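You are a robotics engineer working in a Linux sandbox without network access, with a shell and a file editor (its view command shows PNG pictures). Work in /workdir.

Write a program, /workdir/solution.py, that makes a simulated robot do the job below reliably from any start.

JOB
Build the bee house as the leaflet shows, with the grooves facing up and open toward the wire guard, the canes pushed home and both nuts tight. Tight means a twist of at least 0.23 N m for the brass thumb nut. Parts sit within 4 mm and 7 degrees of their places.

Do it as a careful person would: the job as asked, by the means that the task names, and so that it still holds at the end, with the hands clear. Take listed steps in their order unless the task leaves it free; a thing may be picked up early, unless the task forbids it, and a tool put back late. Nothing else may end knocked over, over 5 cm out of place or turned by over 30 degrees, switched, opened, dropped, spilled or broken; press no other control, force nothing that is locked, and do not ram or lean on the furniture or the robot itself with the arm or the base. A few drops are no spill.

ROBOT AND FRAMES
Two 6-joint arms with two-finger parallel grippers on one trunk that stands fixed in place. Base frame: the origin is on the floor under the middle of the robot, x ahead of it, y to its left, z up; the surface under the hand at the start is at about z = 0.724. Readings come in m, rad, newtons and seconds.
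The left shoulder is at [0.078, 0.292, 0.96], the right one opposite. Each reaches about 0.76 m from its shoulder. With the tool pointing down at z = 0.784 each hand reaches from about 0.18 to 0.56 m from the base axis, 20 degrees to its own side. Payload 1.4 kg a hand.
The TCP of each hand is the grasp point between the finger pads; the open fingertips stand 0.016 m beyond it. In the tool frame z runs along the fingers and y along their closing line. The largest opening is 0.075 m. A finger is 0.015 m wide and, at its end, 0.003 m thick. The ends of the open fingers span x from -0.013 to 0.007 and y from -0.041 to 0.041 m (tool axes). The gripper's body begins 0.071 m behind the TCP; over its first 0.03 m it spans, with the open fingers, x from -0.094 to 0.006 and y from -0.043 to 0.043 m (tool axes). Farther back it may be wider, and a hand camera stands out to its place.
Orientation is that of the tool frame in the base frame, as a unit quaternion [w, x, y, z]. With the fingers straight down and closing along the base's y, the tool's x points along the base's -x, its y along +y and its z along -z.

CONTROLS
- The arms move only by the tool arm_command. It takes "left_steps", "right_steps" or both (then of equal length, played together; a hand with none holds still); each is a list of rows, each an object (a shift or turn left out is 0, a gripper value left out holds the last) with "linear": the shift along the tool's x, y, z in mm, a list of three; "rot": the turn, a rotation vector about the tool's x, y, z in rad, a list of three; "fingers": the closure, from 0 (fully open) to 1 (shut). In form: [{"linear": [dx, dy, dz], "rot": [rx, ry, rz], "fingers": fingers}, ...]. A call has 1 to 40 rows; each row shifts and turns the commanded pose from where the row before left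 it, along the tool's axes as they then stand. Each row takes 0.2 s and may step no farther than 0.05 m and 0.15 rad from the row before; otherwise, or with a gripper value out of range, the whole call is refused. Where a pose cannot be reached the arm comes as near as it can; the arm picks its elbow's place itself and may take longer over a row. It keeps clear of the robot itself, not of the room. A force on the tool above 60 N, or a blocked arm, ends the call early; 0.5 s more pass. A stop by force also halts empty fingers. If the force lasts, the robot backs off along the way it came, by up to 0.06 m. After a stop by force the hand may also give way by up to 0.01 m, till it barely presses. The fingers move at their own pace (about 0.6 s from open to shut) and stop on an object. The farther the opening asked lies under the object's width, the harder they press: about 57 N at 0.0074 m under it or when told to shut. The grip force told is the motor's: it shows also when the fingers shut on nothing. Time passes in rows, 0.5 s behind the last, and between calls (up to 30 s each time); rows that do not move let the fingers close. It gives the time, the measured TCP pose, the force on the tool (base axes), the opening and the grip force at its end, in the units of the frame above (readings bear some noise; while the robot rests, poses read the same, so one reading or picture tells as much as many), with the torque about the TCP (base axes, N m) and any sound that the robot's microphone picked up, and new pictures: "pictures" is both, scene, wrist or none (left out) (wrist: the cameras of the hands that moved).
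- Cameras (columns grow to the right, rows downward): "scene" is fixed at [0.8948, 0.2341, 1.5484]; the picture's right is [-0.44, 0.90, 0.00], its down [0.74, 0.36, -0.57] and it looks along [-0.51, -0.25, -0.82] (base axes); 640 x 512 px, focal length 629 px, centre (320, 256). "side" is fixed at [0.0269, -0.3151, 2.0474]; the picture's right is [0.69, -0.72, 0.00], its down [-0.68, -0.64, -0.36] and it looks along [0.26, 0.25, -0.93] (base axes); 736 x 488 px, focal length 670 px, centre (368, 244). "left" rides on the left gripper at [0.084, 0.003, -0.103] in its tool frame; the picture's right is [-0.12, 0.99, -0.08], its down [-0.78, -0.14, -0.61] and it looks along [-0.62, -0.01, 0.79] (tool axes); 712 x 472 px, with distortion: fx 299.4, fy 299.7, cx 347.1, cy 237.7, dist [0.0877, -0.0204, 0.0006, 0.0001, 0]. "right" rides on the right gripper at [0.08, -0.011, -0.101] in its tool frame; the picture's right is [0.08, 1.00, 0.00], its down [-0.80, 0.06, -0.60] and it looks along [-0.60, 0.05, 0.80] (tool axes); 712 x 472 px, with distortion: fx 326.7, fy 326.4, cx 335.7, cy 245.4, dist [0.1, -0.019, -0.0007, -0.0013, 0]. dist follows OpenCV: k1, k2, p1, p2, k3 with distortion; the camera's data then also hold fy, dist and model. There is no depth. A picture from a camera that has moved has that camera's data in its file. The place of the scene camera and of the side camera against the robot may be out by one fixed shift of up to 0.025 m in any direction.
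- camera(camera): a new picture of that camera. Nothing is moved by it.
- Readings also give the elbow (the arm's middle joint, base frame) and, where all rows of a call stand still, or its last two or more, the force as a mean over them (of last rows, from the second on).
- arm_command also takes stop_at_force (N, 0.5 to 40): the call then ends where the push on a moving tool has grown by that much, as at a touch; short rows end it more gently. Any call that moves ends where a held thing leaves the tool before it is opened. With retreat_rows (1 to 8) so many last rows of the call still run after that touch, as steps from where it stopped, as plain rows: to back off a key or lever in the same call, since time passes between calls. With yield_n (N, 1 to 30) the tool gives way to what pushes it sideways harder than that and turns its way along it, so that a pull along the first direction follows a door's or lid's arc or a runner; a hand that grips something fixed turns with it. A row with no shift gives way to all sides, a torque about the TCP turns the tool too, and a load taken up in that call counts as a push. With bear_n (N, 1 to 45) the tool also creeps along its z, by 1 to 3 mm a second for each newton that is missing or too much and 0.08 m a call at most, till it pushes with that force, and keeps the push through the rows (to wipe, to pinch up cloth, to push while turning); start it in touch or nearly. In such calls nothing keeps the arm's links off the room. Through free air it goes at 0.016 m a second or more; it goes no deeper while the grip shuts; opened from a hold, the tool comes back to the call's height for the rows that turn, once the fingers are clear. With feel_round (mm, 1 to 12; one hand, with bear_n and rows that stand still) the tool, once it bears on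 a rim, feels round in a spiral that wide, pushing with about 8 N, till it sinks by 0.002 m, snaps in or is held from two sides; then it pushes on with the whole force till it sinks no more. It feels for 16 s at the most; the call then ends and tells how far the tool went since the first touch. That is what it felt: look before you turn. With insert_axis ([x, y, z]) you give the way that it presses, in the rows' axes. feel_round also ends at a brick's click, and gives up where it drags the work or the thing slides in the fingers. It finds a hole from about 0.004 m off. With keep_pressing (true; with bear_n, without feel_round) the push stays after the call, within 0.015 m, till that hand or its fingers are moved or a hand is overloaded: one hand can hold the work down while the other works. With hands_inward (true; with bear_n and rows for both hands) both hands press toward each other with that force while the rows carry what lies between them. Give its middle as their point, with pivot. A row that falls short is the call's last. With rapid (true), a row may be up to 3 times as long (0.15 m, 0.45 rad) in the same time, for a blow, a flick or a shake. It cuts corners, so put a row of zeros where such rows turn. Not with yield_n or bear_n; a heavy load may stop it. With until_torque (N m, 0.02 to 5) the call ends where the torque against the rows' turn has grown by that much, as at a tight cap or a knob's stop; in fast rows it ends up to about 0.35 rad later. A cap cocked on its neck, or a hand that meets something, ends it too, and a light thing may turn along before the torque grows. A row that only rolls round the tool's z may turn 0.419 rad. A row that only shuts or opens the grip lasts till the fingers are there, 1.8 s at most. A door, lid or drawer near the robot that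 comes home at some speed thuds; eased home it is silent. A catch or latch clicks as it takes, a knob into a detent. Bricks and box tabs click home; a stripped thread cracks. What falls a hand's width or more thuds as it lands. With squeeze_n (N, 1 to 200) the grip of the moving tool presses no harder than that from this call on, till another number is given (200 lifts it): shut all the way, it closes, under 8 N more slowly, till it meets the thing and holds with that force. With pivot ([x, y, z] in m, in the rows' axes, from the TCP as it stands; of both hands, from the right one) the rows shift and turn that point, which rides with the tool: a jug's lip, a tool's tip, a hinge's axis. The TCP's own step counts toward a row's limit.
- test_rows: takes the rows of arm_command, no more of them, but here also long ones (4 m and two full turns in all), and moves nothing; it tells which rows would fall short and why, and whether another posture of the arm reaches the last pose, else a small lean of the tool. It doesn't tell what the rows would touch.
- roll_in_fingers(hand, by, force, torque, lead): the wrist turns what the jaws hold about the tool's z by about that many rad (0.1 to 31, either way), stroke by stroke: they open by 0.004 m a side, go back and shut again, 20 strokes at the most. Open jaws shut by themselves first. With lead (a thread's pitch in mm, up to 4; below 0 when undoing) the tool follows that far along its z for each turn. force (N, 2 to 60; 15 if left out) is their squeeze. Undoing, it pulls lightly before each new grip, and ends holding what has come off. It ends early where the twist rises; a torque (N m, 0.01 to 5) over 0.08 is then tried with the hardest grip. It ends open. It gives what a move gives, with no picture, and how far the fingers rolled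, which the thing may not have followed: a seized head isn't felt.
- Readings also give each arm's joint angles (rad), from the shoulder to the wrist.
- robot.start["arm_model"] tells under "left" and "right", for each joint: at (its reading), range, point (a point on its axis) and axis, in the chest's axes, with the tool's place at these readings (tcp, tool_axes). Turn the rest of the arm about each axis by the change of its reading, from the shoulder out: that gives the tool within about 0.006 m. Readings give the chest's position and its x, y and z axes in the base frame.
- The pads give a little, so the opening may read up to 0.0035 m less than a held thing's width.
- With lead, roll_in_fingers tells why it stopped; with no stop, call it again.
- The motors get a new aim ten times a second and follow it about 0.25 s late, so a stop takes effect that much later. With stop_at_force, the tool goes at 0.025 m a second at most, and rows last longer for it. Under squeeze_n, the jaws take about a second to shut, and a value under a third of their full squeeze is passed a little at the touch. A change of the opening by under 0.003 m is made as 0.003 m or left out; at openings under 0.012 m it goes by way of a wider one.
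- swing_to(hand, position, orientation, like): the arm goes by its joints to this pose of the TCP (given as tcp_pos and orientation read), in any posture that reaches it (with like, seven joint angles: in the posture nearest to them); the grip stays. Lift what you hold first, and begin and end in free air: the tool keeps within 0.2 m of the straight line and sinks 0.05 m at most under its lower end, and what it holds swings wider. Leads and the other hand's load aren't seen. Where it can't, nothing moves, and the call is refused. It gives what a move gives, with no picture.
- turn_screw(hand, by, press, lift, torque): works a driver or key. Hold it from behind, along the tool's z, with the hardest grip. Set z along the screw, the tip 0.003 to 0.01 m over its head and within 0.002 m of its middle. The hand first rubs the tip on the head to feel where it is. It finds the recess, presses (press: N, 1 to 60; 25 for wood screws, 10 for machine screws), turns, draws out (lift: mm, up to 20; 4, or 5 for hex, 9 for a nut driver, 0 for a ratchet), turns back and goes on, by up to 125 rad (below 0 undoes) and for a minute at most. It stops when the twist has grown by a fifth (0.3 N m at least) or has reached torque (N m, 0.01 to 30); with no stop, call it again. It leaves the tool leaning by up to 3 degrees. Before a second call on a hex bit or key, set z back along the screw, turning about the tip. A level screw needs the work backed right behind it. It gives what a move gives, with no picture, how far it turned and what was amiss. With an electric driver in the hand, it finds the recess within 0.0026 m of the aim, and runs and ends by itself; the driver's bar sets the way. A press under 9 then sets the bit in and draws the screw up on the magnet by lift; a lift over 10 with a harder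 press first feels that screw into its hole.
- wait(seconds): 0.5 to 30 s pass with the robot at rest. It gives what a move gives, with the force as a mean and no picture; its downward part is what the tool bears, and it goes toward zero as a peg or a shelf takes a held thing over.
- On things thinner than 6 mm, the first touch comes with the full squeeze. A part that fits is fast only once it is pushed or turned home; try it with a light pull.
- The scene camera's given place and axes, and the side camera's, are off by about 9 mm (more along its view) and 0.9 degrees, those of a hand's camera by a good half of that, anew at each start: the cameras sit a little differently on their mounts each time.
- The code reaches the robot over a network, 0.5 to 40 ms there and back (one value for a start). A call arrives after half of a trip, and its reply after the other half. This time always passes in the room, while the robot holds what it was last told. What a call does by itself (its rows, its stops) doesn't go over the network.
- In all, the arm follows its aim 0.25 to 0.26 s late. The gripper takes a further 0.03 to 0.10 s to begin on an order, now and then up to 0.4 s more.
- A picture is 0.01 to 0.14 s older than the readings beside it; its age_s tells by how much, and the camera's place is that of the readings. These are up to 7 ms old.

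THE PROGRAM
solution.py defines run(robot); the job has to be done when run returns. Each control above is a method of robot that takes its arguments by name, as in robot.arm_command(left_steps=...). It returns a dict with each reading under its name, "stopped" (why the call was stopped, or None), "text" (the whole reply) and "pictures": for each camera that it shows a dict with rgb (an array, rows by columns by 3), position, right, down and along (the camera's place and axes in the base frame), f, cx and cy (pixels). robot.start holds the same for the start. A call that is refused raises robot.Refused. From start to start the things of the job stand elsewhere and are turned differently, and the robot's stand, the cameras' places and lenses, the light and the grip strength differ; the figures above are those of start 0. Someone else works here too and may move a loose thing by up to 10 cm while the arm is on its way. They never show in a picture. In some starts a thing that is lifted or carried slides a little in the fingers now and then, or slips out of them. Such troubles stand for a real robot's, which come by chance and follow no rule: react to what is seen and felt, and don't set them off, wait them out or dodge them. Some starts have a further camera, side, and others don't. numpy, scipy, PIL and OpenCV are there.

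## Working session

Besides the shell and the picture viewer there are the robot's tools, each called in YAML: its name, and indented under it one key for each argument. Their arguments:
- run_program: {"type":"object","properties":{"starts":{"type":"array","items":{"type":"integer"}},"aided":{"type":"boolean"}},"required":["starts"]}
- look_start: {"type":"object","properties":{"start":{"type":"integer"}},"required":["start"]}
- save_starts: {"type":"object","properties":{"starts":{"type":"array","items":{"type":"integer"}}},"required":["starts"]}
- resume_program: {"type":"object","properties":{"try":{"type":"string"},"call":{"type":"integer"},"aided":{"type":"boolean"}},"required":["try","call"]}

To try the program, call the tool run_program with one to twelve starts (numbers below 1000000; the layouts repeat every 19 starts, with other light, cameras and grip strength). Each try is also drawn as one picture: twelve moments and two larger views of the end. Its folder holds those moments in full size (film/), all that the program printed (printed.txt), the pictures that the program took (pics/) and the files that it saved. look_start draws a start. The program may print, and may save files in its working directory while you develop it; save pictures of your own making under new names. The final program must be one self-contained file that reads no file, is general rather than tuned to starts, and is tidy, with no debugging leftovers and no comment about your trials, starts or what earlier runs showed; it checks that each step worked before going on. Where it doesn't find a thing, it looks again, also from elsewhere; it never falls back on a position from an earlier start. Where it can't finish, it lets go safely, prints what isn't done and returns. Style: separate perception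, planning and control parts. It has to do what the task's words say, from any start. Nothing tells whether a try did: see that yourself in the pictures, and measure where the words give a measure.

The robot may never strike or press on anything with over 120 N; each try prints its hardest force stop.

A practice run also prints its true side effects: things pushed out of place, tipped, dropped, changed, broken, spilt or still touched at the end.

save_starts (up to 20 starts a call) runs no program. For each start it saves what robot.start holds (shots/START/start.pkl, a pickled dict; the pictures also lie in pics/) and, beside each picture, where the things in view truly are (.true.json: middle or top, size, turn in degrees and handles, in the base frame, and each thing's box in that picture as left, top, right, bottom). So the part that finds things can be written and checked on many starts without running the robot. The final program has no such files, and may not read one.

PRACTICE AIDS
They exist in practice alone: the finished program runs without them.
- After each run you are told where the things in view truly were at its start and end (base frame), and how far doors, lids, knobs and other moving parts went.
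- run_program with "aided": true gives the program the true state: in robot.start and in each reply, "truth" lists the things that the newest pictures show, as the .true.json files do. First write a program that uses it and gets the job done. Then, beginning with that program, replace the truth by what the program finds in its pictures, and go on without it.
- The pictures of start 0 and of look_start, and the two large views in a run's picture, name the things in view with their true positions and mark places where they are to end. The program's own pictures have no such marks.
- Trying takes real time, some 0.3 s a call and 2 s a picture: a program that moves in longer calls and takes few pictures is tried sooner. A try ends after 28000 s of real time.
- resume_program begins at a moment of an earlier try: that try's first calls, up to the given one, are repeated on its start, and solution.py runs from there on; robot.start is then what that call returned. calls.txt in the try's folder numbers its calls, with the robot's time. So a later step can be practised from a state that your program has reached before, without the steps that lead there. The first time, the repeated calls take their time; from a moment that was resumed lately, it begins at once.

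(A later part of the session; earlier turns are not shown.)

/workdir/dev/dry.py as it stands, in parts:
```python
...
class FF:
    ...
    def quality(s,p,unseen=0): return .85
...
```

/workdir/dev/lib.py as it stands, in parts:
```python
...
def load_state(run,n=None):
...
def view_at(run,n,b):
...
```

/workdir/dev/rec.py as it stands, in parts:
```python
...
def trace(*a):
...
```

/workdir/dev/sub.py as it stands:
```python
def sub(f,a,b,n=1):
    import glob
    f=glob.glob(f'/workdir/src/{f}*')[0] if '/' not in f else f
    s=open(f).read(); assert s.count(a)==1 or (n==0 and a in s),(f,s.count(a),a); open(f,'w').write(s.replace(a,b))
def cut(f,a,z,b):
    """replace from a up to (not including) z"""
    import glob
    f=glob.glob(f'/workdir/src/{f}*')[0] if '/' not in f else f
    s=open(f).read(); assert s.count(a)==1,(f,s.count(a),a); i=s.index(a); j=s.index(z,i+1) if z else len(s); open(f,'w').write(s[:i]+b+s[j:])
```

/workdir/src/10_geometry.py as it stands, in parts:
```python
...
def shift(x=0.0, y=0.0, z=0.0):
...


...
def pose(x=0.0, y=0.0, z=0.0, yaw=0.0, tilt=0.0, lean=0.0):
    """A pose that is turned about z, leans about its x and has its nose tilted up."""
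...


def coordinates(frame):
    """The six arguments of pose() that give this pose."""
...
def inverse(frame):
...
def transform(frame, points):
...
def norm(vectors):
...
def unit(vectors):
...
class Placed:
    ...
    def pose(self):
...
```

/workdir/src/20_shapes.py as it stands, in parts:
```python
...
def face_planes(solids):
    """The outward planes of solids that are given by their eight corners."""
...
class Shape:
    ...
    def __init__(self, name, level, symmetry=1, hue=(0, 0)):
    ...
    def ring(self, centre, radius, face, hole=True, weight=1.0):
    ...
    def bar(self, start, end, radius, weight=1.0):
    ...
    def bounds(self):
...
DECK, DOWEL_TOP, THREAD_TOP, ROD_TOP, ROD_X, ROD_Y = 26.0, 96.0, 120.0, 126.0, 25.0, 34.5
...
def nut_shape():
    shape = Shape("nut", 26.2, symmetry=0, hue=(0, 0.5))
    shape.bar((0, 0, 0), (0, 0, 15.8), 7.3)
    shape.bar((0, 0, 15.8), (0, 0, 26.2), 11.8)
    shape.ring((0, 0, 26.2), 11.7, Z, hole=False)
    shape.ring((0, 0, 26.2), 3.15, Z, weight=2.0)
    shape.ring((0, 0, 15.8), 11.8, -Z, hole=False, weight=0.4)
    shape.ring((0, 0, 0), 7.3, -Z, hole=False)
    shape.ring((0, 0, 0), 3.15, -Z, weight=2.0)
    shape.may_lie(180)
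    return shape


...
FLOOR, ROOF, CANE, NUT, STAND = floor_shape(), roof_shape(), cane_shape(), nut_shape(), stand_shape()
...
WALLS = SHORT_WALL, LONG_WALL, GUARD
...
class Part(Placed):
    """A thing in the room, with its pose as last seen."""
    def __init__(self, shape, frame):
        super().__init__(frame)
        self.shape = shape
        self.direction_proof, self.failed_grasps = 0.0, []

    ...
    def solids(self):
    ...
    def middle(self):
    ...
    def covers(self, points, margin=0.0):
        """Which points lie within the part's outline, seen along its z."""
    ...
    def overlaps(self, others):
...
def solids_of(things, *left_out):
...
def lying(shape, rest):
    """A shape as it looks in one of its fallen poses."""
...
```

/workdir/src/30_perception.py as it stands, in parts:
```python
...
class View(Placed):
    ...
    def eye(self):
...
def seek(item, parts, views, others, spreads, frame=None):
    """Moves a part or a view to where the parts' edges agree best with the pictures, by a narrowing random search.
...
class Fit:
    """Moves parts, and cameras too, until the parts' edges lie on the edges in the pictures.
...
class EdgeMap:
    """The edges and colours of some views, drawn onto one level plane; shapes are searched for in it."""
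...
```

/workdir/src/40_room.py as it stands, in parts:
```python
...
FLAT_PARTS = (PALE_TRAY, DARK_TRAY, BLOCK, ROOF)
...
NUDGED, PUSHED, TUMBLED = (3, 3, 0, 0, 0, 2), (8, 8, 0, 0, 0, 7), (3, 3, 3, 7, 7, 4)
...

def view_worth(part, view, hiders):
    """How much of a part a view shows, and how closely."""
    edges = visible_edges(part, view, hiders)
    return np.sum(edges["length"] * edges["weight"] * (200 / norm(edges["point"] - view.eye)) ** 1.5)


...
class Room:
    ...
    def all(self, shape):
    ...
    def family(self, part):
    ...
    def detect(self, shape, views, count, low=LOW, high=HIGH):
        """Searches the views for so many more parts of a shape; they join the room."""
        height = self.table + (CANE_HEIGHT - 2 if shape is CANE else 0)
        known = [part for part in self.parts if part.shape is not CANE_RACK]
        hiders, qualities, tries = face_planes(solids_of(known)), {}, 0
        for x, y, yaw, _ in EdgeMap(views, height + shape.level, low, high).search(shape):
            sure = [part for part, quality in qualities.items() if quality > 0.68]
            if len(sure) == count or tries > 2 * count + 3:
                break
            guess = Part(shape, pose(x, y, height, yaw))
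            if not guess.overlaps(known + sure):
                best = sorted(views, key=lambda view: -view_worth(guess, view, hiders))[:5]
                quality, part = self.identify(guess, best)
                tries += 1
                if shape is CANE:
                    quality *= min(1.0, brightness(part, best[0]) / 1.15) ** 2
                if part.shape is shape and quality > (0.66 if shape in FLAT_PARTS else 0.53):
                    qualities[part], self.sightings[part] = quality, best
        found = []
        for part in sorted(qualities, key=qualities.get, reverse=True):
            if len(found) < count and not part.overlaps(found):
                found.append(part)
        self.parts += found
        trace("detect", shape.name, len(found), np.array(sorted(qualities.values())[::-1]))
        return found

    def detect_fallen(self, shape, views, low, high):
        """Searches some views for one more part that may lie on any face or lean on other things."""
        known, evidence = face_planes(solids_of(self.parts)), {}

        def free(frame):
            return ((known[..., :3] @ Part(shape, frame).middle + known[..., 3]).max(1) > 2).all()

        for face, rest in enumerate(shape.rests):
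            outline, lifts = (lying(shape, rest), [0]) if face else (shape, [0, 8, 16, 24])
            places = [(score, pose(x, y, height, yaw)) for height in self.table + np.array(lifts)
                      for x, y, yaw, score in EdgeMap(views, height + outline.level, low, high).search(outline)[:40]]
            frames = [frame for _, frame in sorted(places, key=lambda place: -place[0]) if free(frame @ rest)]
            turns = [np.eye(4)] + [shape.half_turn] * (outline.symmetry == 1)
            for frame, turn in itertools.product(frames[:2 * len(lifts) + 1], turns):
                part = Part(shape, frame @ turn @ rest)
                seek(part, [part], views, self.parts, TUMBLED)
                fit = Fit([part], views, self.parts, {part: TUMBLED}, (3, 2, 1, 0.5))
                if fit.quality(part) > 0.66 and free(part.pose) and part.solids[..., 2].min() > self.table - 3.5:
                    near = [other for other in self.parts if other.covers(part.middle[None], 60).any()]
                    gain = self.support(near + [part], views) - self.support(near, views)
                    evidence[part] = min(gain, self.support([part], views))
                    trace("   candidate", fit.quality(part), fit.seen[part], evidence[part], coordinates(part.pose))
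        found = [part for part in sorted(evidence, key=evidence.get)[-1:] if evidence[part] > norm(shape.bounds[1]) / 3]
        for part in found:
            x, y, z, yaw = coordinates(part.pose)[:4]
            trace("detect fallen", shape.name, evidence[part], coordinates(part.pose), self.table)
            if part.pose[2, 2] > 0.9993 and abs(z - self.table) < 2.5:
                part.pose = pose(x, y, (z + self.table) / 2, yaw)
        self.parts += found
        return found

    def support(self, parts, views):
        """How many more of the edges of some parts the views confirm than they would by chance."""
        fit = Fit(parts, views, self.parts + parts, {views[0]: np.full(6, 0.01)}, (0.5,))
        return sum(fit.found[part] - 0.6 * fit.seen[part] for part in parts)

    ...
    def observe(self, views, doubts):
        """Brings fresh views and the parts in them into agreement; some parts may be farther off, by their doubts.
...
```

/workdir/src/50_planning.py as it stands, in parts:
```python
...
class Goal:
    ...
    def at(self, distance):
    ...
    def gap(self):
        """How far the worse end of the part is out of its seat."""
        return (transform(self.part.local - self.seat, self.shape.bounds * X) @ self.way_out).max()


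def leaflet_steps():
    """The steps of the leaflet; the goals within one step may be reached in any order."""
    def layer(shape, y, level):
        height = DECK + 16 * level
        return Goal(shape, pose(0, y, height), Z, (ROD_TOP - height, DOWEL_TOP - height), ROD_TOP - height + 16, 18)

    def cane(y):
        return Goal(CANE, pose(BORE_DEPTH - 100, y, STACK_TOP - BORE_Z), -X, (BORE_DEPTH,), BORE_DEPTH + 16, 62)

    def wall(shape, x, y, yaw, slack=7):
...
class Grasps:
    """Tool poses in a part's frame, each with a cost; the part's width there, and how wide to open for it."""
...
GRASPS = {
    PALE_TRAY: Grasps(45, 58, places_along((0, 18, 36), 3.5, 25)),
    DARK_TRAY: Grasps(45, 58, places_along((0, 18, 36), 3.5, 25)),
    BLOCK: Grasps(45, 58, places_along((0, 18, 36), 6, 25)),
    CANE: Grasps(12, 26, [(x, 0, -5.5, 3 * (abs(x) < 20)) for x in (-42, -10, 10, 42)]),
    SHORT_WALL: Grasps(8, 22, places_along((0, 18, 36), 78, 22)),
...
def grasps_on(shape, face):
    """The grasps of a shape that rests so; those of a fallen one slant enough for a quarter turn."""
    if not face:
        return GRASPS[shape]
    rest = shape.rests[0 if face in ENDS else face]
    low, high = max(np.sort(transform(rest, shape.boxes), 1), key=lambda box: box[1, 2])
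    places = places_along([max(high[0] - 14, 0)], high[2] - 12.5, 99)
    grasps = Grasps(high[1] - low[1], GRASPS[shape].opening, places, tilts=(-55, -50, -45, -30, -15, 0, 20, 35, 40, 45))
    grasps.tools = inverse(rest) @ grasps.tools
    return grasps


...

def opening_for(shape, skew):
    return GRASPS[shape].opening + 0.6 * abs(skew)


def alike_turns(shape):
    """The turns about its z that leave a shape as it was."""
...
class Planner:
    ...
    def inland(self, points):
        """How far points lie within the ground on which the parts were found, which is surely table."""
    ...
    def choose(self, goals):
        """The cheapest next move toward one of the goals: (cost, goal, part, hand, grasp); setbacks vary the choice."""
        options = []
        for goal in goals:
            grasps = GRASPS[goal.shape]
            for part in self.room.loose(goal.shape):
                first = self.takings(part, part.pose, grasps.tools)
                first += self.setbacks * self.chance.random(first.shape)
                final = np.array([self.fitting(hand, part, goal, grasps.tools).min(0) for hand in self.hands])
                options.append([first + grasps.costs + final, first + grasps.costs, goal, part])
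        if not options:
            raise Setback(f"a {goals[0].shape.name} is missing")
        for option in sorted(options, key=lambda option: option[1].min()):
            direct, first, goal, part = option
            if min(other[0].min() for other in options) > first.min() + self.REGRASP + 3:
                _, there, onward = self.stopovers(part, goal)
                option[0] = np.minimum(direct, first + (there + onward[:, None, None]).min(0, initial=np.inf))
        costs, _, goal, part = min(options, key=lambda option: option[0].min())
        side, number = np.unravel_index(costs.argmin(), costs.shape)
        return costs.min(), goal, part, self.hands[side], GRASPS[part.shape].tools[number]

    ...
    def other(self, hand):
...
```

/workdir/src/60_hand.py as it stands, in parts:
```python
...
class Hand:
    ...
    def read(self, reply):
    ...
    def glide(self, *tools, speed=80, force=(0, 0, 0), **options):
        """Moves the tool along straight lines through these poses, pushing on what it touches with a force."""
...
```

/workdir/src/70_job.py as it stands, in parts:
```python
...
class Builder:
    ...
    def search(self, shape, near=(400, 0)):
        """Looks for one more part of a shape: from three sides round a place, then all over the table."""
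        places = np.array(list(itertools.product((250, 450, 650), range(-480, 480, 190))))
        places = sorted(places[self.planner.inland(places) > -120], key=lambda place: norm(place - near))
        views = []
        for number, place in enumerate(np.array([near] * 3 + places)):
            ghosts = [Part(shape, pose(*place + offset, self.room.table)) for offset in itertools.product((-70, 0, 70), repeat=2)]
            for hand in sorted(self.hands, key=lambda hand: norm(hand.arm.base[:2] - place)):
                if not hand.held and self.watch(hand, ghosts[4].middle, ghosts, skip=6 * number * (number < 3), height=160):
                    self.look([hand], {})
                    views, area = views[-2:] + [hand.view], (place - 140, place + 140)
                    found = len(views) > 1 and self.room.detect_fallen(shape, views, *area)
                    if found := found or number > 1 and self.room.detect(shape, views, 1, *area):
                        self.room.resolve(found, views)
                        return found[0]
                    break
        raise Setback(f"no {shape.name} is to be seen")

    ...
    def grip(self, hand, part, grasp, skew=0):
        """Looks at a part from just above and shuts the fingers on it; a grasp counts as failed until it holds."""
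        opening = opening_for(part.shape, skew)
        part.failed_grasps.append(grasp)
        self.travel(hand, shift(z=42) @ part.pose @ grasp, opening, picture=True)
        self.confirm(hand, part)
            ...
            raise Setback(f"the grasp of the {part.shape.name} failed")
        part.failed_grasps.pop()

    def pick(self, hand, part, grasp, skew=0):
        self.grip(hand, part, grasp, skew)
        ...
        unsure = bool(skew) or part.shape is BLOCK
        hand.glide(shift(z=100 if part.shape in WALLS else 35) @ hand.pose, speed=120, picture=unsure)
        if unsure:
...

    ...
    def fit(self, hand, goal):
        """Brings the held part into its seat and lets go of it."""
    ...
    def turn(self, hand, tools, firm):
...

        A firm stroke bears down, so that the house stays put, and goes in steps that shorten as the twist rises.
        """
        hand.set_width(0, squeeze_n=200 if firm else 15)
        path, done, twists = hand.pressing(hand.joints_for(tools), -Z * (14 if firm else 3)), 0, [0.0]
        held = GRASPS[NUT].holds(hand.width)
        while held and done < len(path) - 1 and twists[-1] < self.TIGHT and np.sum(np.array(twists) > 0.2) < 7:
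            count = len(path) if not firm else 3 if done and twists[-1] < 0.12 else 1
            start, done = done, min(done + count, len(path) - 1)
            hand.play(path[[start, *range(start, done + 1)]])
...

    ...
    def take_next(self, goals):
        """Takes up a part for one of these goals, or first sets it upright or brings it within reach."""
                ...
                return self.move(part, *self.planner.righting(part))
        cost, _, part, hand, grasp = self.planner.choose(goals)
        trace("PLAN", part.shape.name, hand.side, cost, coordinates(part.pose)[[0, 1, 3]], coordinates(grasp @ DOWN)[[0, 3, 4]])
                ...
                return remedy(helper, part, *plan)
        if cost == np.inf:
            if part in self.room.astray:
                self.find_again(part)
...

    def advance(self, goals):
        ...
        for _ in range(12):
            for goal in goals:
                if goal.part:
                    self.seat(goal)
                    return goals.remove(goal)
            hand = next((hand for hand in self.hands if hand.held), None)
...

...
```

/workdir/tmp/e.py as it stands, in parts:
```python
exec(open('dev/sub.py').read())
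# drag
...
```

```bash
cd /workdir && cat > tmp/ed.py <<'E'
exec(open('dev/sub.py').read())
sub('20','''    shape.bar((0, 0, 0), (0, 0, 15.8), 7.3)
    shape.bar((0, 0, 15.8), (0, 0, 26.2), 11.8)''','''    shape.bar((0, 0, 0), (0, 0, 15), 7.2)
    shape.bar((0, 0, 15), (0, 0, 26.2), 11.8)''')
sub('20','shape.ring((0, 0, 15.8), 11.8','shape.ring((0, 0, 15), 11.8')
sub('20','shape.ring((0, 0, 0), 7.3','shape.ring((0, 0, 0), 7.2')
sub('40','''def view_worth(''','''def least_quality(shape):
    """The share of its edges that have to be confirmed for a part to count as found."""
    return 0.66 if shape in FLAT_PARTS else 0.53


def view_worth(''')
sub('40','quality > (0.66 if shape in FLAT_PARTS else 0.53):','quality > least_quality(shape):')
sub('40','''        known, evidence = face_planes(solids_of(self.parts)), {}
''','''        known, evidence = face_planes(solids_of(self.parts)), {}
        enough = 0.53 if shape is NUT else 0.66
''')
sub('40','if fit.quality(part) > 0.66 and free','if fit.quality(part) > enough and free')
sub('40','fit.found[part] - 0.6 * fit.seen[part]','fit.found[part] - (0.48 if part.shape is NUT else 0.6) * fit.seen[part]')
E
python3 tmp/ed.py; cat > tmp/d166c.py <<'E'
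exec(open('dev/lib.py').read())
b=load_state('067_start166',331);R=b.room
gone=[p for p in R.all(NUT) if p.middle[1]>400][0];R.parts.remove(gone)
near=gone.middle[:2]
places = np.array(list(itertools.product((250, 450, 650), range(-480, 480, 190))))
places = sorted(places[b.planner.inland(places) > -120], key=lambda place: norm(place - near))
V=[]
for n,place in zip(range(334,352),[near]*3+places):
    VERBOSE=False
    try: v=view_at('067_start166',n,b)
    except Exception as e: print(n,'none');continue
    R.observe([v],{});V.append(v)
    s=v.pose[:3,:3]@unit(Z-.3*Y);place=(v.eye+s*(R.table-v.eye[2])/s[2])[:2]
    if len(V)>1:
        VERBOSE=True;print(n,place)
        for p in R.detect_fallen(NUT,V[-3:],place-140,place+140): R.parts.remove(p)
E
./py tmp/d166c.py | cut -c1-150
```

```text
335 [312.22 409.56]
   candidate 0.673622102074394 96.13694043694147 23.801102222940948 [ 259.95  317.1   725.69 -119.99   90.72    1.06]
   candidate 0.6654075147336065 94.9148945027845 22.648345733104016 [259.93 317.13 725.59  60.04 -90.57   5.64]
detect fallen nut 23.801102222940948 [ 259.95  317.1   725.69 -119.99   90.72    1.06] 714.7616617976128
336 [304.13 413.59]
   candidate 0.6524368679228503 137.75580613145573 25.640453977700147 [ 259.77  317.1   725.49 -120.2    90.59   -3.79]
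   candidate 0.6511062407690946 138.1558787590938 26.551588739011137 [259.74 317.11 725.41  59.7  -90.46   0.13]
detect fallen nut 26.551588739011137 [259.74 317.11 725.41  59.7  -90.46   0.13] 714.7616617976128
337 [249.05 476.79]
   candidate 0.625030559554075 101.13163786712181 19.079815176569298 [ 259.25  317.62  726.17 -121.16   90.55   -0.41]
detect fallen nut 19.079815176569298 [ 259.25  317.62  726.17 -121.16   90.55   -0.41] 714.7616617976128
338 [253.46 288.82]
   candidate 0.624617884082463 101.61972290380933 18.217757327871198 [ 260.43  316.45  725.81 -118.75   91.21   -2.4 ]
   candidate 0.6198358898873462 100.99663354820007 17.80438399939179 [260.41 316.49 725.77  61.02 -91.11   0.12]
detect fallen nut 18.217757327871198 [ 260.43  316.45  725.81 -118.75   91.21   -2.4 ] 714.7616617976128
339 [448.7  479.21]
340 [448.83 268.21]
341 [249.63  81.62]
342 [447.6   80.48]
343 [663.27  75.6 ]
344 [247.03 -87.71]
345 [450.73 -87.35]
346 [669.97 -90.22]
347 [ 253.21 -282.96]
348 [ 450.6  -297.86]
349 [ 659.14 -287.64]
350 [ 246.42 -485.49]
351 [ 468.42 -476.86]
```

```bash
cd /workdir && sed -n 22,42p src/20_shapes.py; sed -n '/^def assembly/,$p' src/20_shapes.py; cat src/60_hand.py | sed -n 8,109p; ./tr 067_start168 | grep -v "worth\|trim" | awk '$1>=518' | cut -c1-150 | head -50
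```

```text
    return np.concatenate([normal, -dot(normal, middle)[..., None]], -1)


class Shape:
    """What a part looks like and where it is solid, in a frame under its middle with x toward its back.

    Each edge sample has a point, a tangent, the normals of the faces that meet there, the direction
    of its darker side, a radius if it is the outline of a round bar, its length and a weight.
    """

    EDGE = np.dtype([(name, float, 3) for name in ("point", "tangent", "face", "other", "dark")]
                    + [(name, float) for name in ("radius", "length", "weight")])

    def __init__(self, name, level, symmetry=1, hue=(0, 0)):
        self.name, self.level, self.symmetry, self.hue = name, level, symmetry, hue
        self.rests = [np.eye(4)]
        self.edges = np.zeros(0, self.EDGE)
        self.boxes = np.zeros((0, 2, 3))
        self.solids = np.zeros((0, 8, 3))

    def add(self, points, **fields):
def assembly(base, parts):
    """The shape of a part together with those that it carries."""
    if parts == [base]:
        return base.shape
    parts = [Part(part.shape, inverse(base.pose) @ part.pose) for part in parts]
    roofed = any(part.shape is ROOF for part in parts)
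    shape = Shape(base.shape.name, WALL_TOP + ROOF.level if roofed else base.shape.level)
    shape.edges, shape.solids = np.concatenate([part.edges for part in parts]), solids_of(parts)
    shape.boxes = base.shape.boxes
    return shape
    """One arm with its gripper: turns paths of the true tool pose into rows, and keeps the readings."""

    FRICTION = np.array([0.003, 0.007, 0.002, 0.0005, 0.0035, 0.002])
    STIFFNESS = np.array([80.0, 80, 80, 10, 10, 10])

    def __init__(self, robot, side):
        self.robot, self.side = robot, side
        self.arm = Kinematics(side)
        self.held, self.held_width, self.drift = None, 0.0, np.eye(4)
        self.lead = np.zeros(6)
        self.read(robot.start)
        self.aim = self.wanted = self.reading
        self.arm.bracket = inverse(self.reading) @ camera_pose(robot.start["pictures"][side])
        self.view = View(robot.start["pictures"][side], self.arm, self.joints, self.width)

    def read(self, reply):
        side = self.side
        turn = Rotation.from_quat(reply[side + "_orientation"], scalar_first=True)
        self.reading = rigid(turn.as_matrix(), 1000 * np.array(reply[side + "_tcp_pos"]))
        self.joints = self.arm.nominal_joints(self.reading)
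        self.width = 1000 * reply[side + "_width"]
        self.force, self.torque = np.array(reply[side + "_force"]), reply[side + "_wrist_torque"][2]
        self.picture = (reply.get("pictures") or {}).get(side)
        self.stopped = reply.get("stopped") or "hand out of reach" in reply.get("text", "")
        if self.stopped:
            self.aim = self.reading

    @property
    def pose(self):
        return self.drift @ self.arm.tool(self.joints)

    @property
    def load(self):
        return placed(self.held.local, self.held.shape.solids) if self.held else NO_SOLIDS

    @property
    def solids(self):
        return arm_solids(self.arm, self.joints, self.pose, self.width)

    def joints_for(self, tools):
        return self.arm.joints(inverse(self.drift) @ tools)

    def paced(self, joints, speed):
        """A path of joint angles cut into the steps of single rows, with a gentle start and end."""
        tools = self.arm.nominal_tool(joints)
        steps = untwist(inverse(tools[:-1]) @ tools[1:])
        distance = np.r_[0, np.cumsum(np.maximum(norm(steps[:, :3]), 330 * norm(steps[:, 3:])) + 1e-6)]
        clock = np.linspace(0, 1, int(7.5 * distance[-1] / speed) + 3)
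        eased = distance[-1] * clock ** 2 * (3 - 2 * clock)
        return np.column_stack([np.interp(eased, distance, angles) for angles in joints.T])

    def pressing(self, joints, force):
        """The aims for the soft joints at which the fingertips push with a force."""
        return joints + self.arm.torques(joints, force) / self.STIFFNESS

    def rows(self, path):
        """Rows along a path of joint angles, leading each joint by what its friction and the load hold back."""
        rows, self.wanted = [], self.arm.nominal_tool(path[-1])
        for before, after in itertools.pairwise(self.pressing(path, Z * (self.held.shape.weight if self.held else 0))):
            self.lead = np.clip(self.lead + 4 * (after - before), -self.FRICTION, self.FRICTION)
            target = self.arm.nominal_tool(after + self.lead)
            step = untwist(inverse(self.aim) @ target)
            count = int(max(norm(step[:3]) / 49, norm(step[3:]) / 0.148)) + 1
            for aim in self.aim @ twist(np.outer(np.arange(1, count + 1) / count, step)):
                step = untwist(inverse(self.aim) @ aim)
                rows.append({"linear": step[:3].tolist(), "rot": step[3:].tolist()})
                self.aim = twist(untwist(aim))
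        return rows

    def command(self, rows, picture=False, **options):
        for start in range(0, len(rows), 40):
            last = start + 40 >= len(rows)
            self.read(self.robot.arm_command(**{self.side + "_steps": rows[start:start + 40]},
                                             pictures="wrist" if picture and last else "none", **options))
            if self.stopped:
                raise Setback(f"the {self.side} hand was held up")

    def play(self, joints, speed=None, width=None, **options):
        """Moves along a path of joint angles; without a speed, each of its steps takes one row."""
        rows = self.rows(self.paced(joints, speed) if speed else joints) + [{"linear": [0, 0, 0]}]
        if width is not None:
            rows[0]["fingers"] = 1 - width / OPEN
        self.command(rows, **options)

    def trim(self):
        """Learns from how far off the hand has come to rest after a move through free air."""
        miss = untwist(inverse(self.wanted) @ self.reading)
        self.aim = self.aim @ twist(miss * np.clip(norm(miss[:3]) / 10, 0.35, 1))
        trace("    trim", self.side[0], (self.reading - self.wanted)[:3, 3], np.degrees(miss[3:]))

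    def fly(self, joints, width, **options):
        self.drift = np.eye(4)
        self.play(joints, 220, width, **options)
        self.trim()

    def glide(self, *tools, speed=80, force=(0, 0, 0), **options):
        """Moves the tool along straight lines through these poses, pushing on what it touches with a force."""
        way = np.concatenate([straight(*pair) for pair in itertools.pairwise([self.pose, *tools])])
        self.play(np.r_[[self.joints], self.pressing(self.joints_for(way), force)], speed, **options)

    def set_width(self, width, **options):
        self.command([{"fingers": float(np.clip(1 - width / OPEN, 0, 1))}], **options)
518    turned True 18 0.38 [-0.20 -1.7 10.4]
523     look r [0.85 -0.43 0.21] *flor:0.77/36 roof:0.73/209 nuut:0.82/60 nuut:0.73/53 wack:0.76/31
524     look r [0.38 -0.05 0.73] *flor:0.73/45 *nuut:0.80/59 roof:0.67/195 nuut:0.82/63 loll:0.31/6
524   nut right 30 0.40 [0.73 0.21 0.48] [372.8 -77.9 -10.9]
526    turned True 1 0.24 [0.40 -0.20 12.3]
527    turned True 2 0.35 [1.4 -0.30 11.8]
528    turned True 3 0.32 [1.0 -0.10 13.8]
529    turned True 4 0.18 [-1.5 0.10 12.0]
530    turned True 5 0.09 [0.20 0.50 11.3]
531    turned True 8 0.09 [0.20 2.5 13.5]
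532 SETBACK the right hand was held up
533     look r [0.59 -0.31 0.25] *flor:0.80/31 roof:0.78/194 nuut:0.78/52 nuut:0.81/60 wack:0.77/32
534     look r [0.14 0.03 0.58] *flor:0.75/37 *nuut:0.75/58 roof:0.68/191 nuut:0.82/63
534   nut right 30 0.38 [-2.8 -1.1 -1.2] [372.9 -78.5 -11.1]
536    turned True 1 0.10 [-0.30 0.50 14.5]
537    turned True 4 0.04 [-1.3 1.6 13.2]
538 SETBACK the right hand was held up
539     look r [0.28 -0.30 0.34] *flor:0.80/32 roof:0.78/195 nuut:0.80/59 nuut:0.80/52 wack:0.75/33
540     look r [0.22 0.10 0.67] *flor:0.77/39 *nuut:0.76/59 roof:0.73/188 nuut:0.82/63
540   nut right 30 0.53 [-1.8 1.1 1.2] [373.0 -78.1 -11.2]
542    turned True 1 0.06 [-0.40 0.10 13.1]
543    turned True 4 0.27 [-0.30 0.10 13.1]
544    turned True 5 0.13 [-1.8 2.1 11.6]
545 SETBACK the right hand was held up
546     look r [-0.08 0.83 0.40] *flor:0.78/26 roof:0.73/203 nuut:0.80/60 nuut:0.81/53 wack:0.74/29
547     look r [-0.24 0.29 0.60] *flor:0.75/39 *nuut:0.74/59 roof:0.69/190 nuut:0.80/63
547   nut right 30 0.42 [-2.8 -1.8 1.5] [374.3 -79.6 -11.8]
549    turned True 1 0.05 [0.20 1.1 15.1]
550    turned True 4 0.24 [-0.60 -0.30 12.3]
551    turned True 5 0.19 [-3.2 -0.90 12.9]
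552    turned True 6 0.17 [-0.20 0.00 14.1]
553    turned True 7 0.38 [1.3 -0.30 13.3]
```

```bash
cd /workdir; ./py tmp/c.py 067_start168 524 556 | cut -c1-170; ./tr 067_start168 | grep "turned True\| nut right\| nut left" | awk '$1<520' | tail -42 | cut -c1-90; ./ov 067_start168 1 o0524_r:400:300:1000:800 o0534_r:400:300:1000:800
```

```text
524 r 6 1527.4 [410.5, -31.8, 870.6] [0.8, -0.5, 0.8] [-0.02, 0.04, -0.02] 0.0403  []
525 r 1 1528.5 [409.5, -31.6, 869.2] [1.1, 0.9, 0.4] [0.14, -0.08, -0.01] 0.0215  []
526 r 4 1529.9 [406.8, -31.2, 865.4] [0.4, -0.2, 12.3] [0.0, -0.1, 0.24] 0.0215  []
527 r 3 1531.0 [407.4, -30.7, 865.2] [1.4, -0.3, 11.8] [0.06, -0.02, 0.35] 0.0215  []
528 r 3 1532.1 [408.6, -31.1, 864.8] [1.0, -0.1, 13.8] [0.01, -0.06, 0.32] 0.0218  []
529 r 3 1533.2 [409.4, -31.6, 864.1] [-1.5, 0.1, 12.0] [-0.03, -0.12, 0.18] 0.0218  []
530 r 3 1534.3 [410.0, -31.3, 864.2] [0.2, 0.5, 11.3] [-0.1, -0.04, 0.09] 0.0215  []
531 r 5 1535.9 [412.3, -29.1, 863.6] [0.2, 2.5, 13.5] [-0.18, 0.34, 0.09] 0.0215  []
532 r 5 1537.7 [419.7, -17.6, 856.9] [1.2, 0.3, -0.3] [0.02, 0.02, -0.02] 0.0  ['stopped in row 5 (right hand): the held thing left the tool; the commanded pose is now th
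533 r 21 1542.7 [408.3, -35.5, 909.0] [0.5, 0.4, -0.9] [0.0, 0.06, -0.02] 0.04  []
534 r 6 1544.6 [407.5, -33.8, 868.9] [0.0, -0.5, 1.0] [-0.01, 0.01, -0.01] 0.04  []
535 r 1 1545.7 [408.8, -32.5, 868.2] [-0.9, -0.9, 0.2] [0.08, -0.08, -0.03] 0.0218  []
536 r 4 1547.0 [406.6, -31.8, 864.8] [-0.3, 0.5, 14.5] [0.03, -0.09, 0.1] 0.0218  []
537 r 5 1548.5 [407.3, -28.7, 864.0] [-1.3, 1.6, 13.2] [-0.13, -0.03, 0.04] 0.0211  []
538 r 5 1550.1 [406.0, -17.5, 856.9] [1.2, 1.2, 0.4] [-0.02, -0.04, 0.02] 0.0  ['stopped in row 5 (right hand): the held thing left the tool; the commanded pose is now th
539 r 17 1554.3 [408.9, -36.9, 904.5] [1.2, 0.3, 0.9] [0.03, 0.01, 0.0] 0.04  []
540 r 6 1556.2 [408.6, -31.3, 871.5] [0.4, 0.6, 0.5] [0.01, 0.03, 0.0] 0.04  []
541 r 1 1557.3 [408.7, -31.6, 871.2] [-0.1, 0.1, 1.0] [0.02, 0.04, -0.04] 0.0218  []
542 r 4 1558.7 [406.9, -31.1, 867.1] [-0.4, 0.1, 13.1] [0.08, -0.01, 0.06] 0.0218  []
543 r 5 1560.2 [408.6, -29.7, 865.6] [-0.3, 0.1, 13.1] [-0.14, -0.04, 0.27] 0.0218  []
544 r 3 1561.3 [409.0, -28.3, 865.4] [-1.8, 2.1, 11.6] [-0.25, 0.02, 0.13] 0.0211  []
545 r 3 1563.1 [407.1, -18.5, 857.2] [1.5, 0.6, 0.1] [0.03, -0.06, -0.03] 0.0  ['stopped in row 3 (right hand): the held thing left the tool; the commanded pose is now th
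546 r 13 1566.5 [409.9, -34.4, 908.6] [-0.1, 0.8, -0.6] [-0.05, -0.02, -0.01] 0.04  []
547 r 6 1568.4 [410.0, -36.3, 871.5] [1.2, 0.2, 3.2] [-0.07, 0.1, 0.01] 0.04  []
548 r 1 1569.5 [411.6, -34.1, 871.5] [0.1, 0.1, 2.0] [0.05, 0.03, 0.05] 0.0218  []
549 r 4 1570.8 [409.0, -33.0, 867.3] [0.2, 1.1, 15.1] [-0.02, -0.05, 0.05] 0.0218  []
550 r 5 1572.3 [411.4, -33.6, 864.1] [-0.6, -0.3, 12.3] [-0.08, -0.06, 0.24] 0.0218  []
551 r 3 1573.5 [412.0, -33.6, 863.7] [-3.2, -0.9, 12.9] [-0.04, -0.16, 0.19] 0.0218  []
552 r 3 1574.7 [412.9, -34.3, 863.6] [-0.2, 0.0, 14.1] [-0.03, 0.13, 0.17] 0.0215  []
553 r 3 1575.8 [413.6, -34.9, 863.3] [1.3, -0.3, 13.3] [-0.14, 0.3, 0.38] 0.0215  []
554 r 3 1576.9 [414.6, -35.4, 865.9] [0.7, -0.1, 2.4] [-0.02, 0.07, 0.1] 0.0215  []
555 r 1 1577.8 [414.0, -37.0, 862.6] [-0.4, -0.8, 0.1] [0.01, -0.03, -0.04] 0.0344  []
556 r 8 1579.9 [412.4, -37.5, 867.7] [-0.6, 0.1, -0.1] [0.0, 0.0, -0.05] 0.0344  []
433    turned True 22 0.03 [-0.30 0.70 9.9]
434    turned True 25 0.00 [0.30 -0.10 13.4]
435    turned True 28 0.06 [1.9 1.4 12.5]
436    turned True 29 0.00 [1.7 0.90 12.4]
439   nut right 30 0.77 [-0.84 0.42 1.3] [373.8 -79.9 -10.9]
441    turned True 1 0.04 [0.50 2.5 12.7]
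442    turned True 4 -0.02 [-0.60 1.5 13.2]
443    turned True 7 0.00 [-0.50 0.10 12.8]
444    turned True 10 0.14 [0.50 0.20 15.2]
445    turned True 11 0.14 [-0.50 -0.40 12.0]
446    turned True 12 0.08 [0.30 -0.10 11.7]
447    turned True 15 0.31 [1.5 0.20 13.3]
448    turned True 16 0.43 [0.20 -1.4 10.2]
454   nut right 30 6.01 [-0.39 -1.7 -1.1] [373.9 -78.9 -10.9]
459   nut right 30 5.32 [-1.0 1.7 0.94] [374.3 -78.9 -11.1]
464   nut right 30 4.87 [-0.50 0.33 0.56] [374.4 -79.1 -11.1]
469   nut right 30 4.42 [-0.02 0.88 1.3] [374.4 -79.1 -11.1]
474   nut right 30 4.11 [-0.03 0.91 0.50] [374.3 -79.0 -11.1]
479   nut right 30 3.51 [-1.4 0.22 2.0] [374.4 -79.0 -11.2]
484   nut right 30 2.82 [-0.61 -0.04 1.5] [374.3 -79.0 -11.1]
489   nut right 30 2.33 [0.34 1.1 1.4] [374.2 -78.8 -11.1]
494   nut right 30 1.71 [-1.6 1.4 0.86] [374.2 -78.8 -11.2]
496    turned True 1 -0.01 [-1.1 0.40 15.2]
497    turned True 4 -0.01 [-0.60 0.70 14.2]
498    turned True 7 -0.02 [-0.30 2.4 14.2]
499    turned True 10 0.02 [-0.10 1.3 15.2]
500    turned True 13 0.02 [-0.30 0.50 12.2]
501    turned True 16 -0.03 [0.80 -0.40 11.1]
502    turned True 19 0.01 [-0.80 -0.40 11.0]
503    turned True 22 0.04 [2.5 1.0 12.8]
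504    turned True 25 0.00 [1.8 -0.10 12.5]
505    turned True 28 0.03 [2.3 1.3 13.9]
506    turned True 29 0.06 [2.1 -1.3 12.1]
509   nut right 30 1.23 [-0.86 -0.54 1.0] [374.2 -78.8 -11.2]
511    turned True 1 0.03 [-0.60 0.00 13.9]
512    turned True 4 0.08 [-1.3 -0.20 14.2]
513    turned True 7 0.05 [-0.30 0.90 13.5]
514    turned True 10 0.06 [0.00 -0.90 14.3]
515    turned True 13 0.07 [-0.70 -0.10 12.4]
516    turned True 16 0.22 [0.90 -0.30 12.4]
517    turned True 17 0.29 [-0.70 -1.6 10.7]
518    turned True 18 0.38 [-0.20 -1.7 10.4]
```

View /workdir/tmp/a.png

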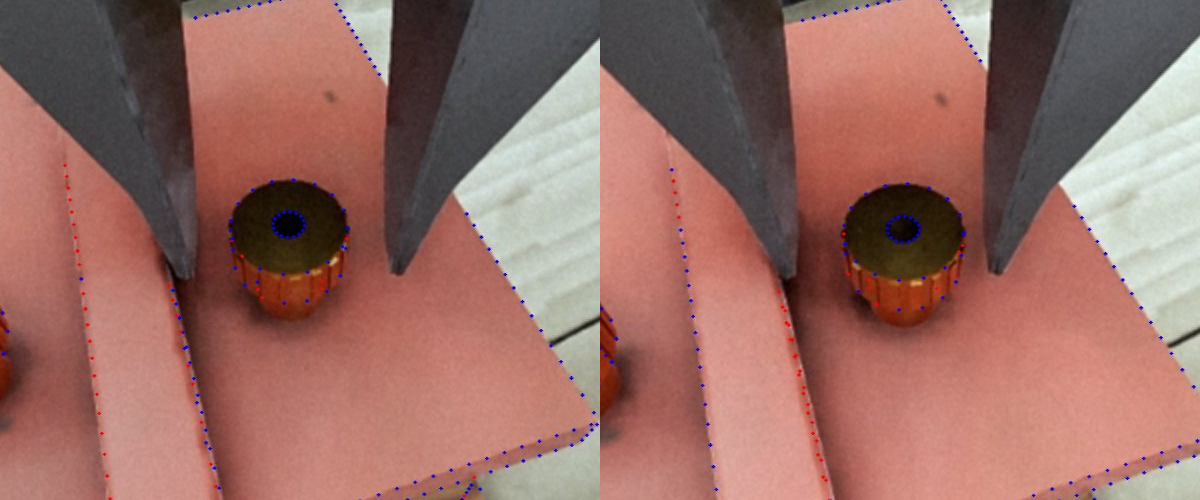

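```bash
cd /workdir && cat > tmp/ed.py <<'E'
exec(open('dev/sub.py').read())
cut('40','def least_quality','def view_worth(','')
sub('40','quality > least_quality(shape):','quality > (0.66 if shape in FLAT_PARTS else 0.53):')
sub('20','''    def __init__(self, name, level, symmetry=1, hue=(0, 0)):
        self.name, self.level, self.symmetry, self.hue = name, level, symmetry, hue
''','''    def __init__(self, name, level, symmetry=1, hue=(0, 0), luck=0.6):
        self.name, self.level, self.symmetry, self.hue = name, level, symmetry, hue
        self.luck = luck  # the share of its edges that a picture may confirm by chance
''')
sub('20','symmetry=0, hue=(0, 0.5))','symmetry=0, hue=(0, 0.5), luck=0.48)')
sub('40','(0.48 if part.shape is NUT else 0.6)','part.shape.luck')
cut('40','    def detect_fallen(','        found = [part for part in sorted(evidence','''    def vacant(self, points):
        """Which points lie outside all known parts."""
        planes = face_planes(solids_of(self.parts))
        return ((planes[..., :3] @ np.reshape(points, (-1, 3)).T + planes[..., 3:]).max(1) > 2).all(0)

    def outlines(self, shape, views, ground, low, high):
        """Poses in which, by its outline, a part may lie on any face at some height or lean on other things there."""
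        for face, rest in enumerate(shape.rests):
            outline, lifts = (lying(shape, rest), [0]) if face else (shape, [0, 8, 16, 24])
            places = [(score, pose(x, y, height, yaw)) for height in ground + np.array(lifts)
                      for x, y, yaw, score in EdgeMap(views, height + outline.level, low, high).search(outline)[:40]]
            frames = np.reshape([frame for _, frame in sorted(places, key=lambda place: -place[0])], (-1, 4, 4))
            frames = frames[self.vacant(transform(frames @ rest, shape.bounds.mean(0)))][:2 * len(lifts) + 1]
            for turn in [np.eye(4)] + [shape.half_turn] * (outline.symmetry == 1):
                yield from frames @ turn @ rest

    def detect_fallen(self, shape, views, low, high, guesses):
        """Searches some views for one more part that may have fallen: at some guesses, on the table and on the house."""
        guesses, evidence = [*guesses, *self.outlines(shape, views, self.table, low, high)], {}
        for floor in self.all(FLOOR):
            if norm(floor.middle[:2] - (low + high) / 2) < 150:
                top = max(part.pose[2, 3] + part.shape.level for part in self.family(floor))
                guesses += self.outlines(shape, views, top, floor.middle[:2] - 75, floor.middle[:2] + 75)
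        for frame in guesses:
            part = Part(shape, frame)
            seek(part, [part], views, self.parts, TUMBLED)
            fit = Fit([part], views, self.parts, {part: TUMBLED}, (3, 2, 1, 0.5))
            if fit.quality(part) > 1.1 * shape.luck and self.vacant(part.middle) and part.solids[..., 2].min() > self.table - 3.5:
                near = [other for other in self.parts if other.covers(part.middle, 60)]
                gain = self.support(near + [part], views) - self.support(near, views)
                evidence[part] = min(gain, self.support([part], views))
                trace("   candidate", fit.quality(part), fit.seen[part], evidence[part], coordinates(part.pose))
''')
sub('50','tilts=(-55, -50, -45, -30, -15, 0, 20, 35, 40, 45))','tilts=tilts)')
sub('50','''    grasps = Grasps(high[1] - low[1]''','''    tilts = (-120, -105, -90, -75, -55, -50, -45, -30, -15, 0, 20, 35, 40, 45)
    grasps = Grasps(high[1] - low[1]''')
sub('50','''def opening_for(shape, skew):
    return GRASPS[shape].opening + 0.6 * abs(skew)''','''def opening_for(part, skew):
    return GRASPS[part.shape].opening + 0.6 * abs(skew) - 7 * part.cramped''')
sub('50','opening_for(part.shape, skew)','opening_for(part, skew)')
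sub('70','opening_for(part.shape, skew)','opening_for(part, skew)')
sub('20','self.direction_proof, self.failed_grasps = 0.0, []','self.direction_proof, self.failed_grasps, self.cramped = 0.0, [], False')
sub('70','''        if cost == np.inf:
            if part in''','''        if risk > 12 and not part.cramped:
            part.cramped = True
            return self.take_next(goals)
        if cost == np.inf:
            if part in''')
sub('70','''        part.failed_grasps.pop()
''','''        part.failed_grasps.pop()
        part.cramped = False
''')
sub('50','''        return (transform(self.part.local - self.seat, self.shape.bounds * X) @ self.way_out).max()
''','''        return (transform(self.part.local - self.seat, self.shape.bounds * X) @ self.way_out).max()

    def adopt(self, parts, floor):
        """Takes one of some loose parts as its own if that has fallen through the gates."""
        for part, turn in itertools.product(parts, alike_turns(self.shape)):
            local = inverse(floor.pose) @ part.pose @ turn
            miss = transform(local - self.seat, self.shape.bounds * X)
            along = miss @ self.way_out
            if norm(miss - np.outer(along, self.way_out)).max() < 5 and -4 < along.max() < self.gates[-1] - 2 and not part.face:
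                self.part, part.parent, part.local = part, floor, local
                return
''')
sub('70','''            for goal in goals:
                if goal.part:''','''            for goal in goals:
                if not goal.part:
                    goal.adopt([part for part in self.room.all(goal.shape) if not part.parent], self.floor)
                if goal.part:''')
sub('50','''        """The cheapest next move toward one of the goals: (cost, goal, part, hand, grasp); setbacks vary the choice."""
        options = []''','''        """The cheapest next move toward one of the goals: (cost, part, hand, grasp).

        A part that has fallen on the house comes first; setbacks vary the choice.
        """
        options = []''')
sub('50','''                first += self.setbacks * self.chance.random(first.shape)
''','''                first += self.setbacks * self.chance.random(first.shape) - 50 * part.overlaps(self.room.all(FLOOR))
''')
sub('50','''        costs, _, goal, part = min(options, key=lambda option: option[0].min())''','''        costs, _, _, part = min(options, key=lambda option: option[0].min())''')
sub('50','return costs.min(), goal, part, self.hands','return costs.min(), part, self.hands')
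sub('70','cost, _, part, hand, grasp = self','cost, part, hand, grasp = self')
sub('70','''        views = []
        for number, place in''','''        goals, views = next(filter(None, self.steps), []), []
        seats = [floor.pose @ goal.at(distance) for floor in self.room.all(FLOOR) for goal in goals if goal.shape is shape
                 for distance in np.arange(0, goal.gates[0], 8)]
        for number, place in''')
sub('70','self.room.detect_fallen(shape, views, *area)','self.room.detect_fallen(shape, views, *area, seats * (number < 3))')
sub('70','''        hand.glide(shift(z=100 if part.shape in WALLS else 35) @ hand.pose, speed=120, picture=unsure)''',
'''        lift = 100 if part.shape in WALLS else 35
        if part.overlaps([self.floor]):
            lift = max(self.room.table + ROD_TOP + 20 - part.pose[2, 3], 35)
        hand.glide(shift(z=lift) @ hand.pose, speed=120, picture=unsure)''')
sub('70','''        A firm stroke bears down, so that the house stays put, and goes in steps that shorten as the twist rises.
''','''        A firm stroke bears down, so that the house stays put, and goes in steps that shorten as the twist
        rises. It ends where the twist is enough, or where it levels off or drops because the pads slip.
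''')
sub('70','''        while held and done < len(path) - 1 and twists[-1] < self.TIGHT and np.sum(np.array(twists) > 0.2) < 7:
            count = len(path) if not firm else 3 if done and twists[-1] < 0.12 else 1
''','''        while held and done < len(path) - 1 and twists[-1] < self.TIGHT:
            if np.sum(np.array(twists) > 0.2) >= 7 or max(twists) > max(twists[-1] + 0.11, 0.22):
                break
            count = len(path) if not firm else 3 if done > 3 and max(twists[-3:]) < 0.12 else 1
''')
E
python3 tmp/ed.py && grep -n "choose\|opening_for\|detect_fallen" dev/*.py | cut -c1-200; cat dev/e16.py; grep -n "def resumed" -A16 dev/rec.py; grep -n "^DECK\|^ROD_X\|ROD_TOP,\|_TOP =\|_TOP," src/20_shapes.py | head -5
```

```text
dev/e6.py:9:    cost, goal, part, hand, grasp = self.planner.choose(b.steps[8])
def main(robot):
    b=load('/workdir/runs/059_start133/state200.pkl',robot);goals=[g for g in b.steps if g][0]
    r=robot.wait(seconds=0.5)
    for h in b.hands: h.read(r);h.aim=h.wanted=h.reading;h.picture=None
    c,=b.room.loose(CANE);c.attach(b.floor);c.local=goals[0].at(40.);goals[0].part=c
    b.persist(b.advance,goals)
57:def resumed(robot,*cases):
58-    for run,n in cases:
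59-        b=load(f'/workdir/runs/{run}/state{n}.pkl',robot)
60-        if all(norm(h.reading[:3,3]-1000*np.array(robot.start[h.side+'_tcp_pos']))<3 for h in b.hands if h.side+'_tcp_pos' in robot.start):
61-            b.room.__dict__.setdefault('astray',set())
62-            for p in b.room.parts: p.__dict__.setdefault('failed_grasps',[])
63-            for h in b.hands: h.__dict__.setdefault('held_width',GRASPS[h.held.shape].width if h.held else 0);h.picture=None
64-            trace('resumed',run,n);return b
118:DECK, DOWEL_TOP, THREAD_TOP, ROD_TOP, ROD_X, ROD_Y = 26.0, 96.0, 120.0, 126.0, 25.0, 34.5
120:SLOT_DEPTH, STACK_TOP, WALL_TOP, BORE_Y, BORE_Z, BORE_DEPTH = 14.0, 98.0, 102.0, 12.4, 12.0, 94.0
```

```bash
cd /workdir && cat tmp/slips.py | head -30; timeout 500 ./py tmp/slips.py | tail -30 | cut -c1-200
```

```text
import glob,os,tools,re,numpy as np
for d in sorted(glob.glob('/workdir/runs/0[4-9][0-9]_start*')):
    try: L=tools.rec(os.path.basename(d),False);T=open(d+'/trace.txt').read()
    except Exception as e: continue
    P=[(int(a),b) for a,b in re.findall(r'^(\d+) (?:PLAN|righting) (\D*?) (?:left|right|\d)',T,re.M)]
    o=[]
    for i,(n,kw,r) in enumerate(L):
        if i and 'left the tool' in str(r.get('stopped')):
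            s=[k[:-6] for k in kw if k.endswith('_steps')][0];p=[x[2] for x in L[:i] if s+'_tcp_pos' in x[2]][-1]
            o.append(f"{i}:{([b for a,b in P if a<i] or ['?'])[-1]}#{sum(a<i for a,b in P)} r{r['stopped'].split()[3]}/{len(kw[s+'_steps'])} dz{1000*(r[s+'_tcp_pos'][2]-p[s+'_tcp_pos'][2]):.0f}")
    if o: print(d[14:],len(P),o)
046_start13 22 ['377:nut#22 r13/13 dz-13']
046_start4 2 ['25:dark tray#2 r6/21 dz75']
046_start6 25 ['138:cane block#13 r5/5 dz36']
047_start18 0 ['105:?#0 r5/9 dz55']
051_start81 27 ['138:cane block#13 r7/17 dz115']
051_start87 36 ['20:dark tray#2 r5/5 dz36']
051_start91 32 ['359:nut#29 r5/5 dz35']
052_start83 28 ['408:nut#28 r19/31 dz-6']
055_start101 23 ['464:nut#23 r25/31 dz-10', '469:nut#23 r15/31 dz-4', '551:nut#23 r27/31 dz-4']
056_start96 26 ['34:dark tray#3 r5/5 dz37']
057_start113 12 ['24:dark tray#2 r5/5 dz36']
059_start133 29 ['59:dark tray#5 r5/5 dz37', '251:short wall#19 r5/9 dz70', '365:nut#27 r5/5 dz35']
063_start153 31 ['141:cane block#14 r5/5 dz37', '276:short wall#25 r5/9 dz67']
063_start156 23 ['48:dark tray#4 r5/5 dz37']
063_start157 26 ['495:nut#26 r31/31 dz5']
063_start158 29 ['157:cane block#11 r5/5 dz39', '365:nut#27 r5/5 dz35']
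066_start160 30 ['25:dark tray#2 r16/26 dz3', '65:pale tray#6 r7/17 dz64', '73:pale tray#7 r6/14 dz72']
066_start163 33 ['12:dark tray#1 r5/5 dz35', '31:pale tray#3 r26/30 dz-2', '360:nut#32 r5/5 dz36']
067_start165 16 ['15:pale tray#1 r5/5 dz-14', '260:pale tray#16 r5/5 dz37']
067_start167 25 ['258:long wall#20 r5/9 dz70']
067_start168 30 ['152:cane block#12 r5/5 dz36', '532:nut#30 r5/5 dz-7', '538:nut#30 r5/5 dz-7', '545:nut#30 r3/3 dz-8']
067_start170 27 ['257:wire guard#19 r9/9 dz101', '296:roof#23 r5/5 dz39']
```

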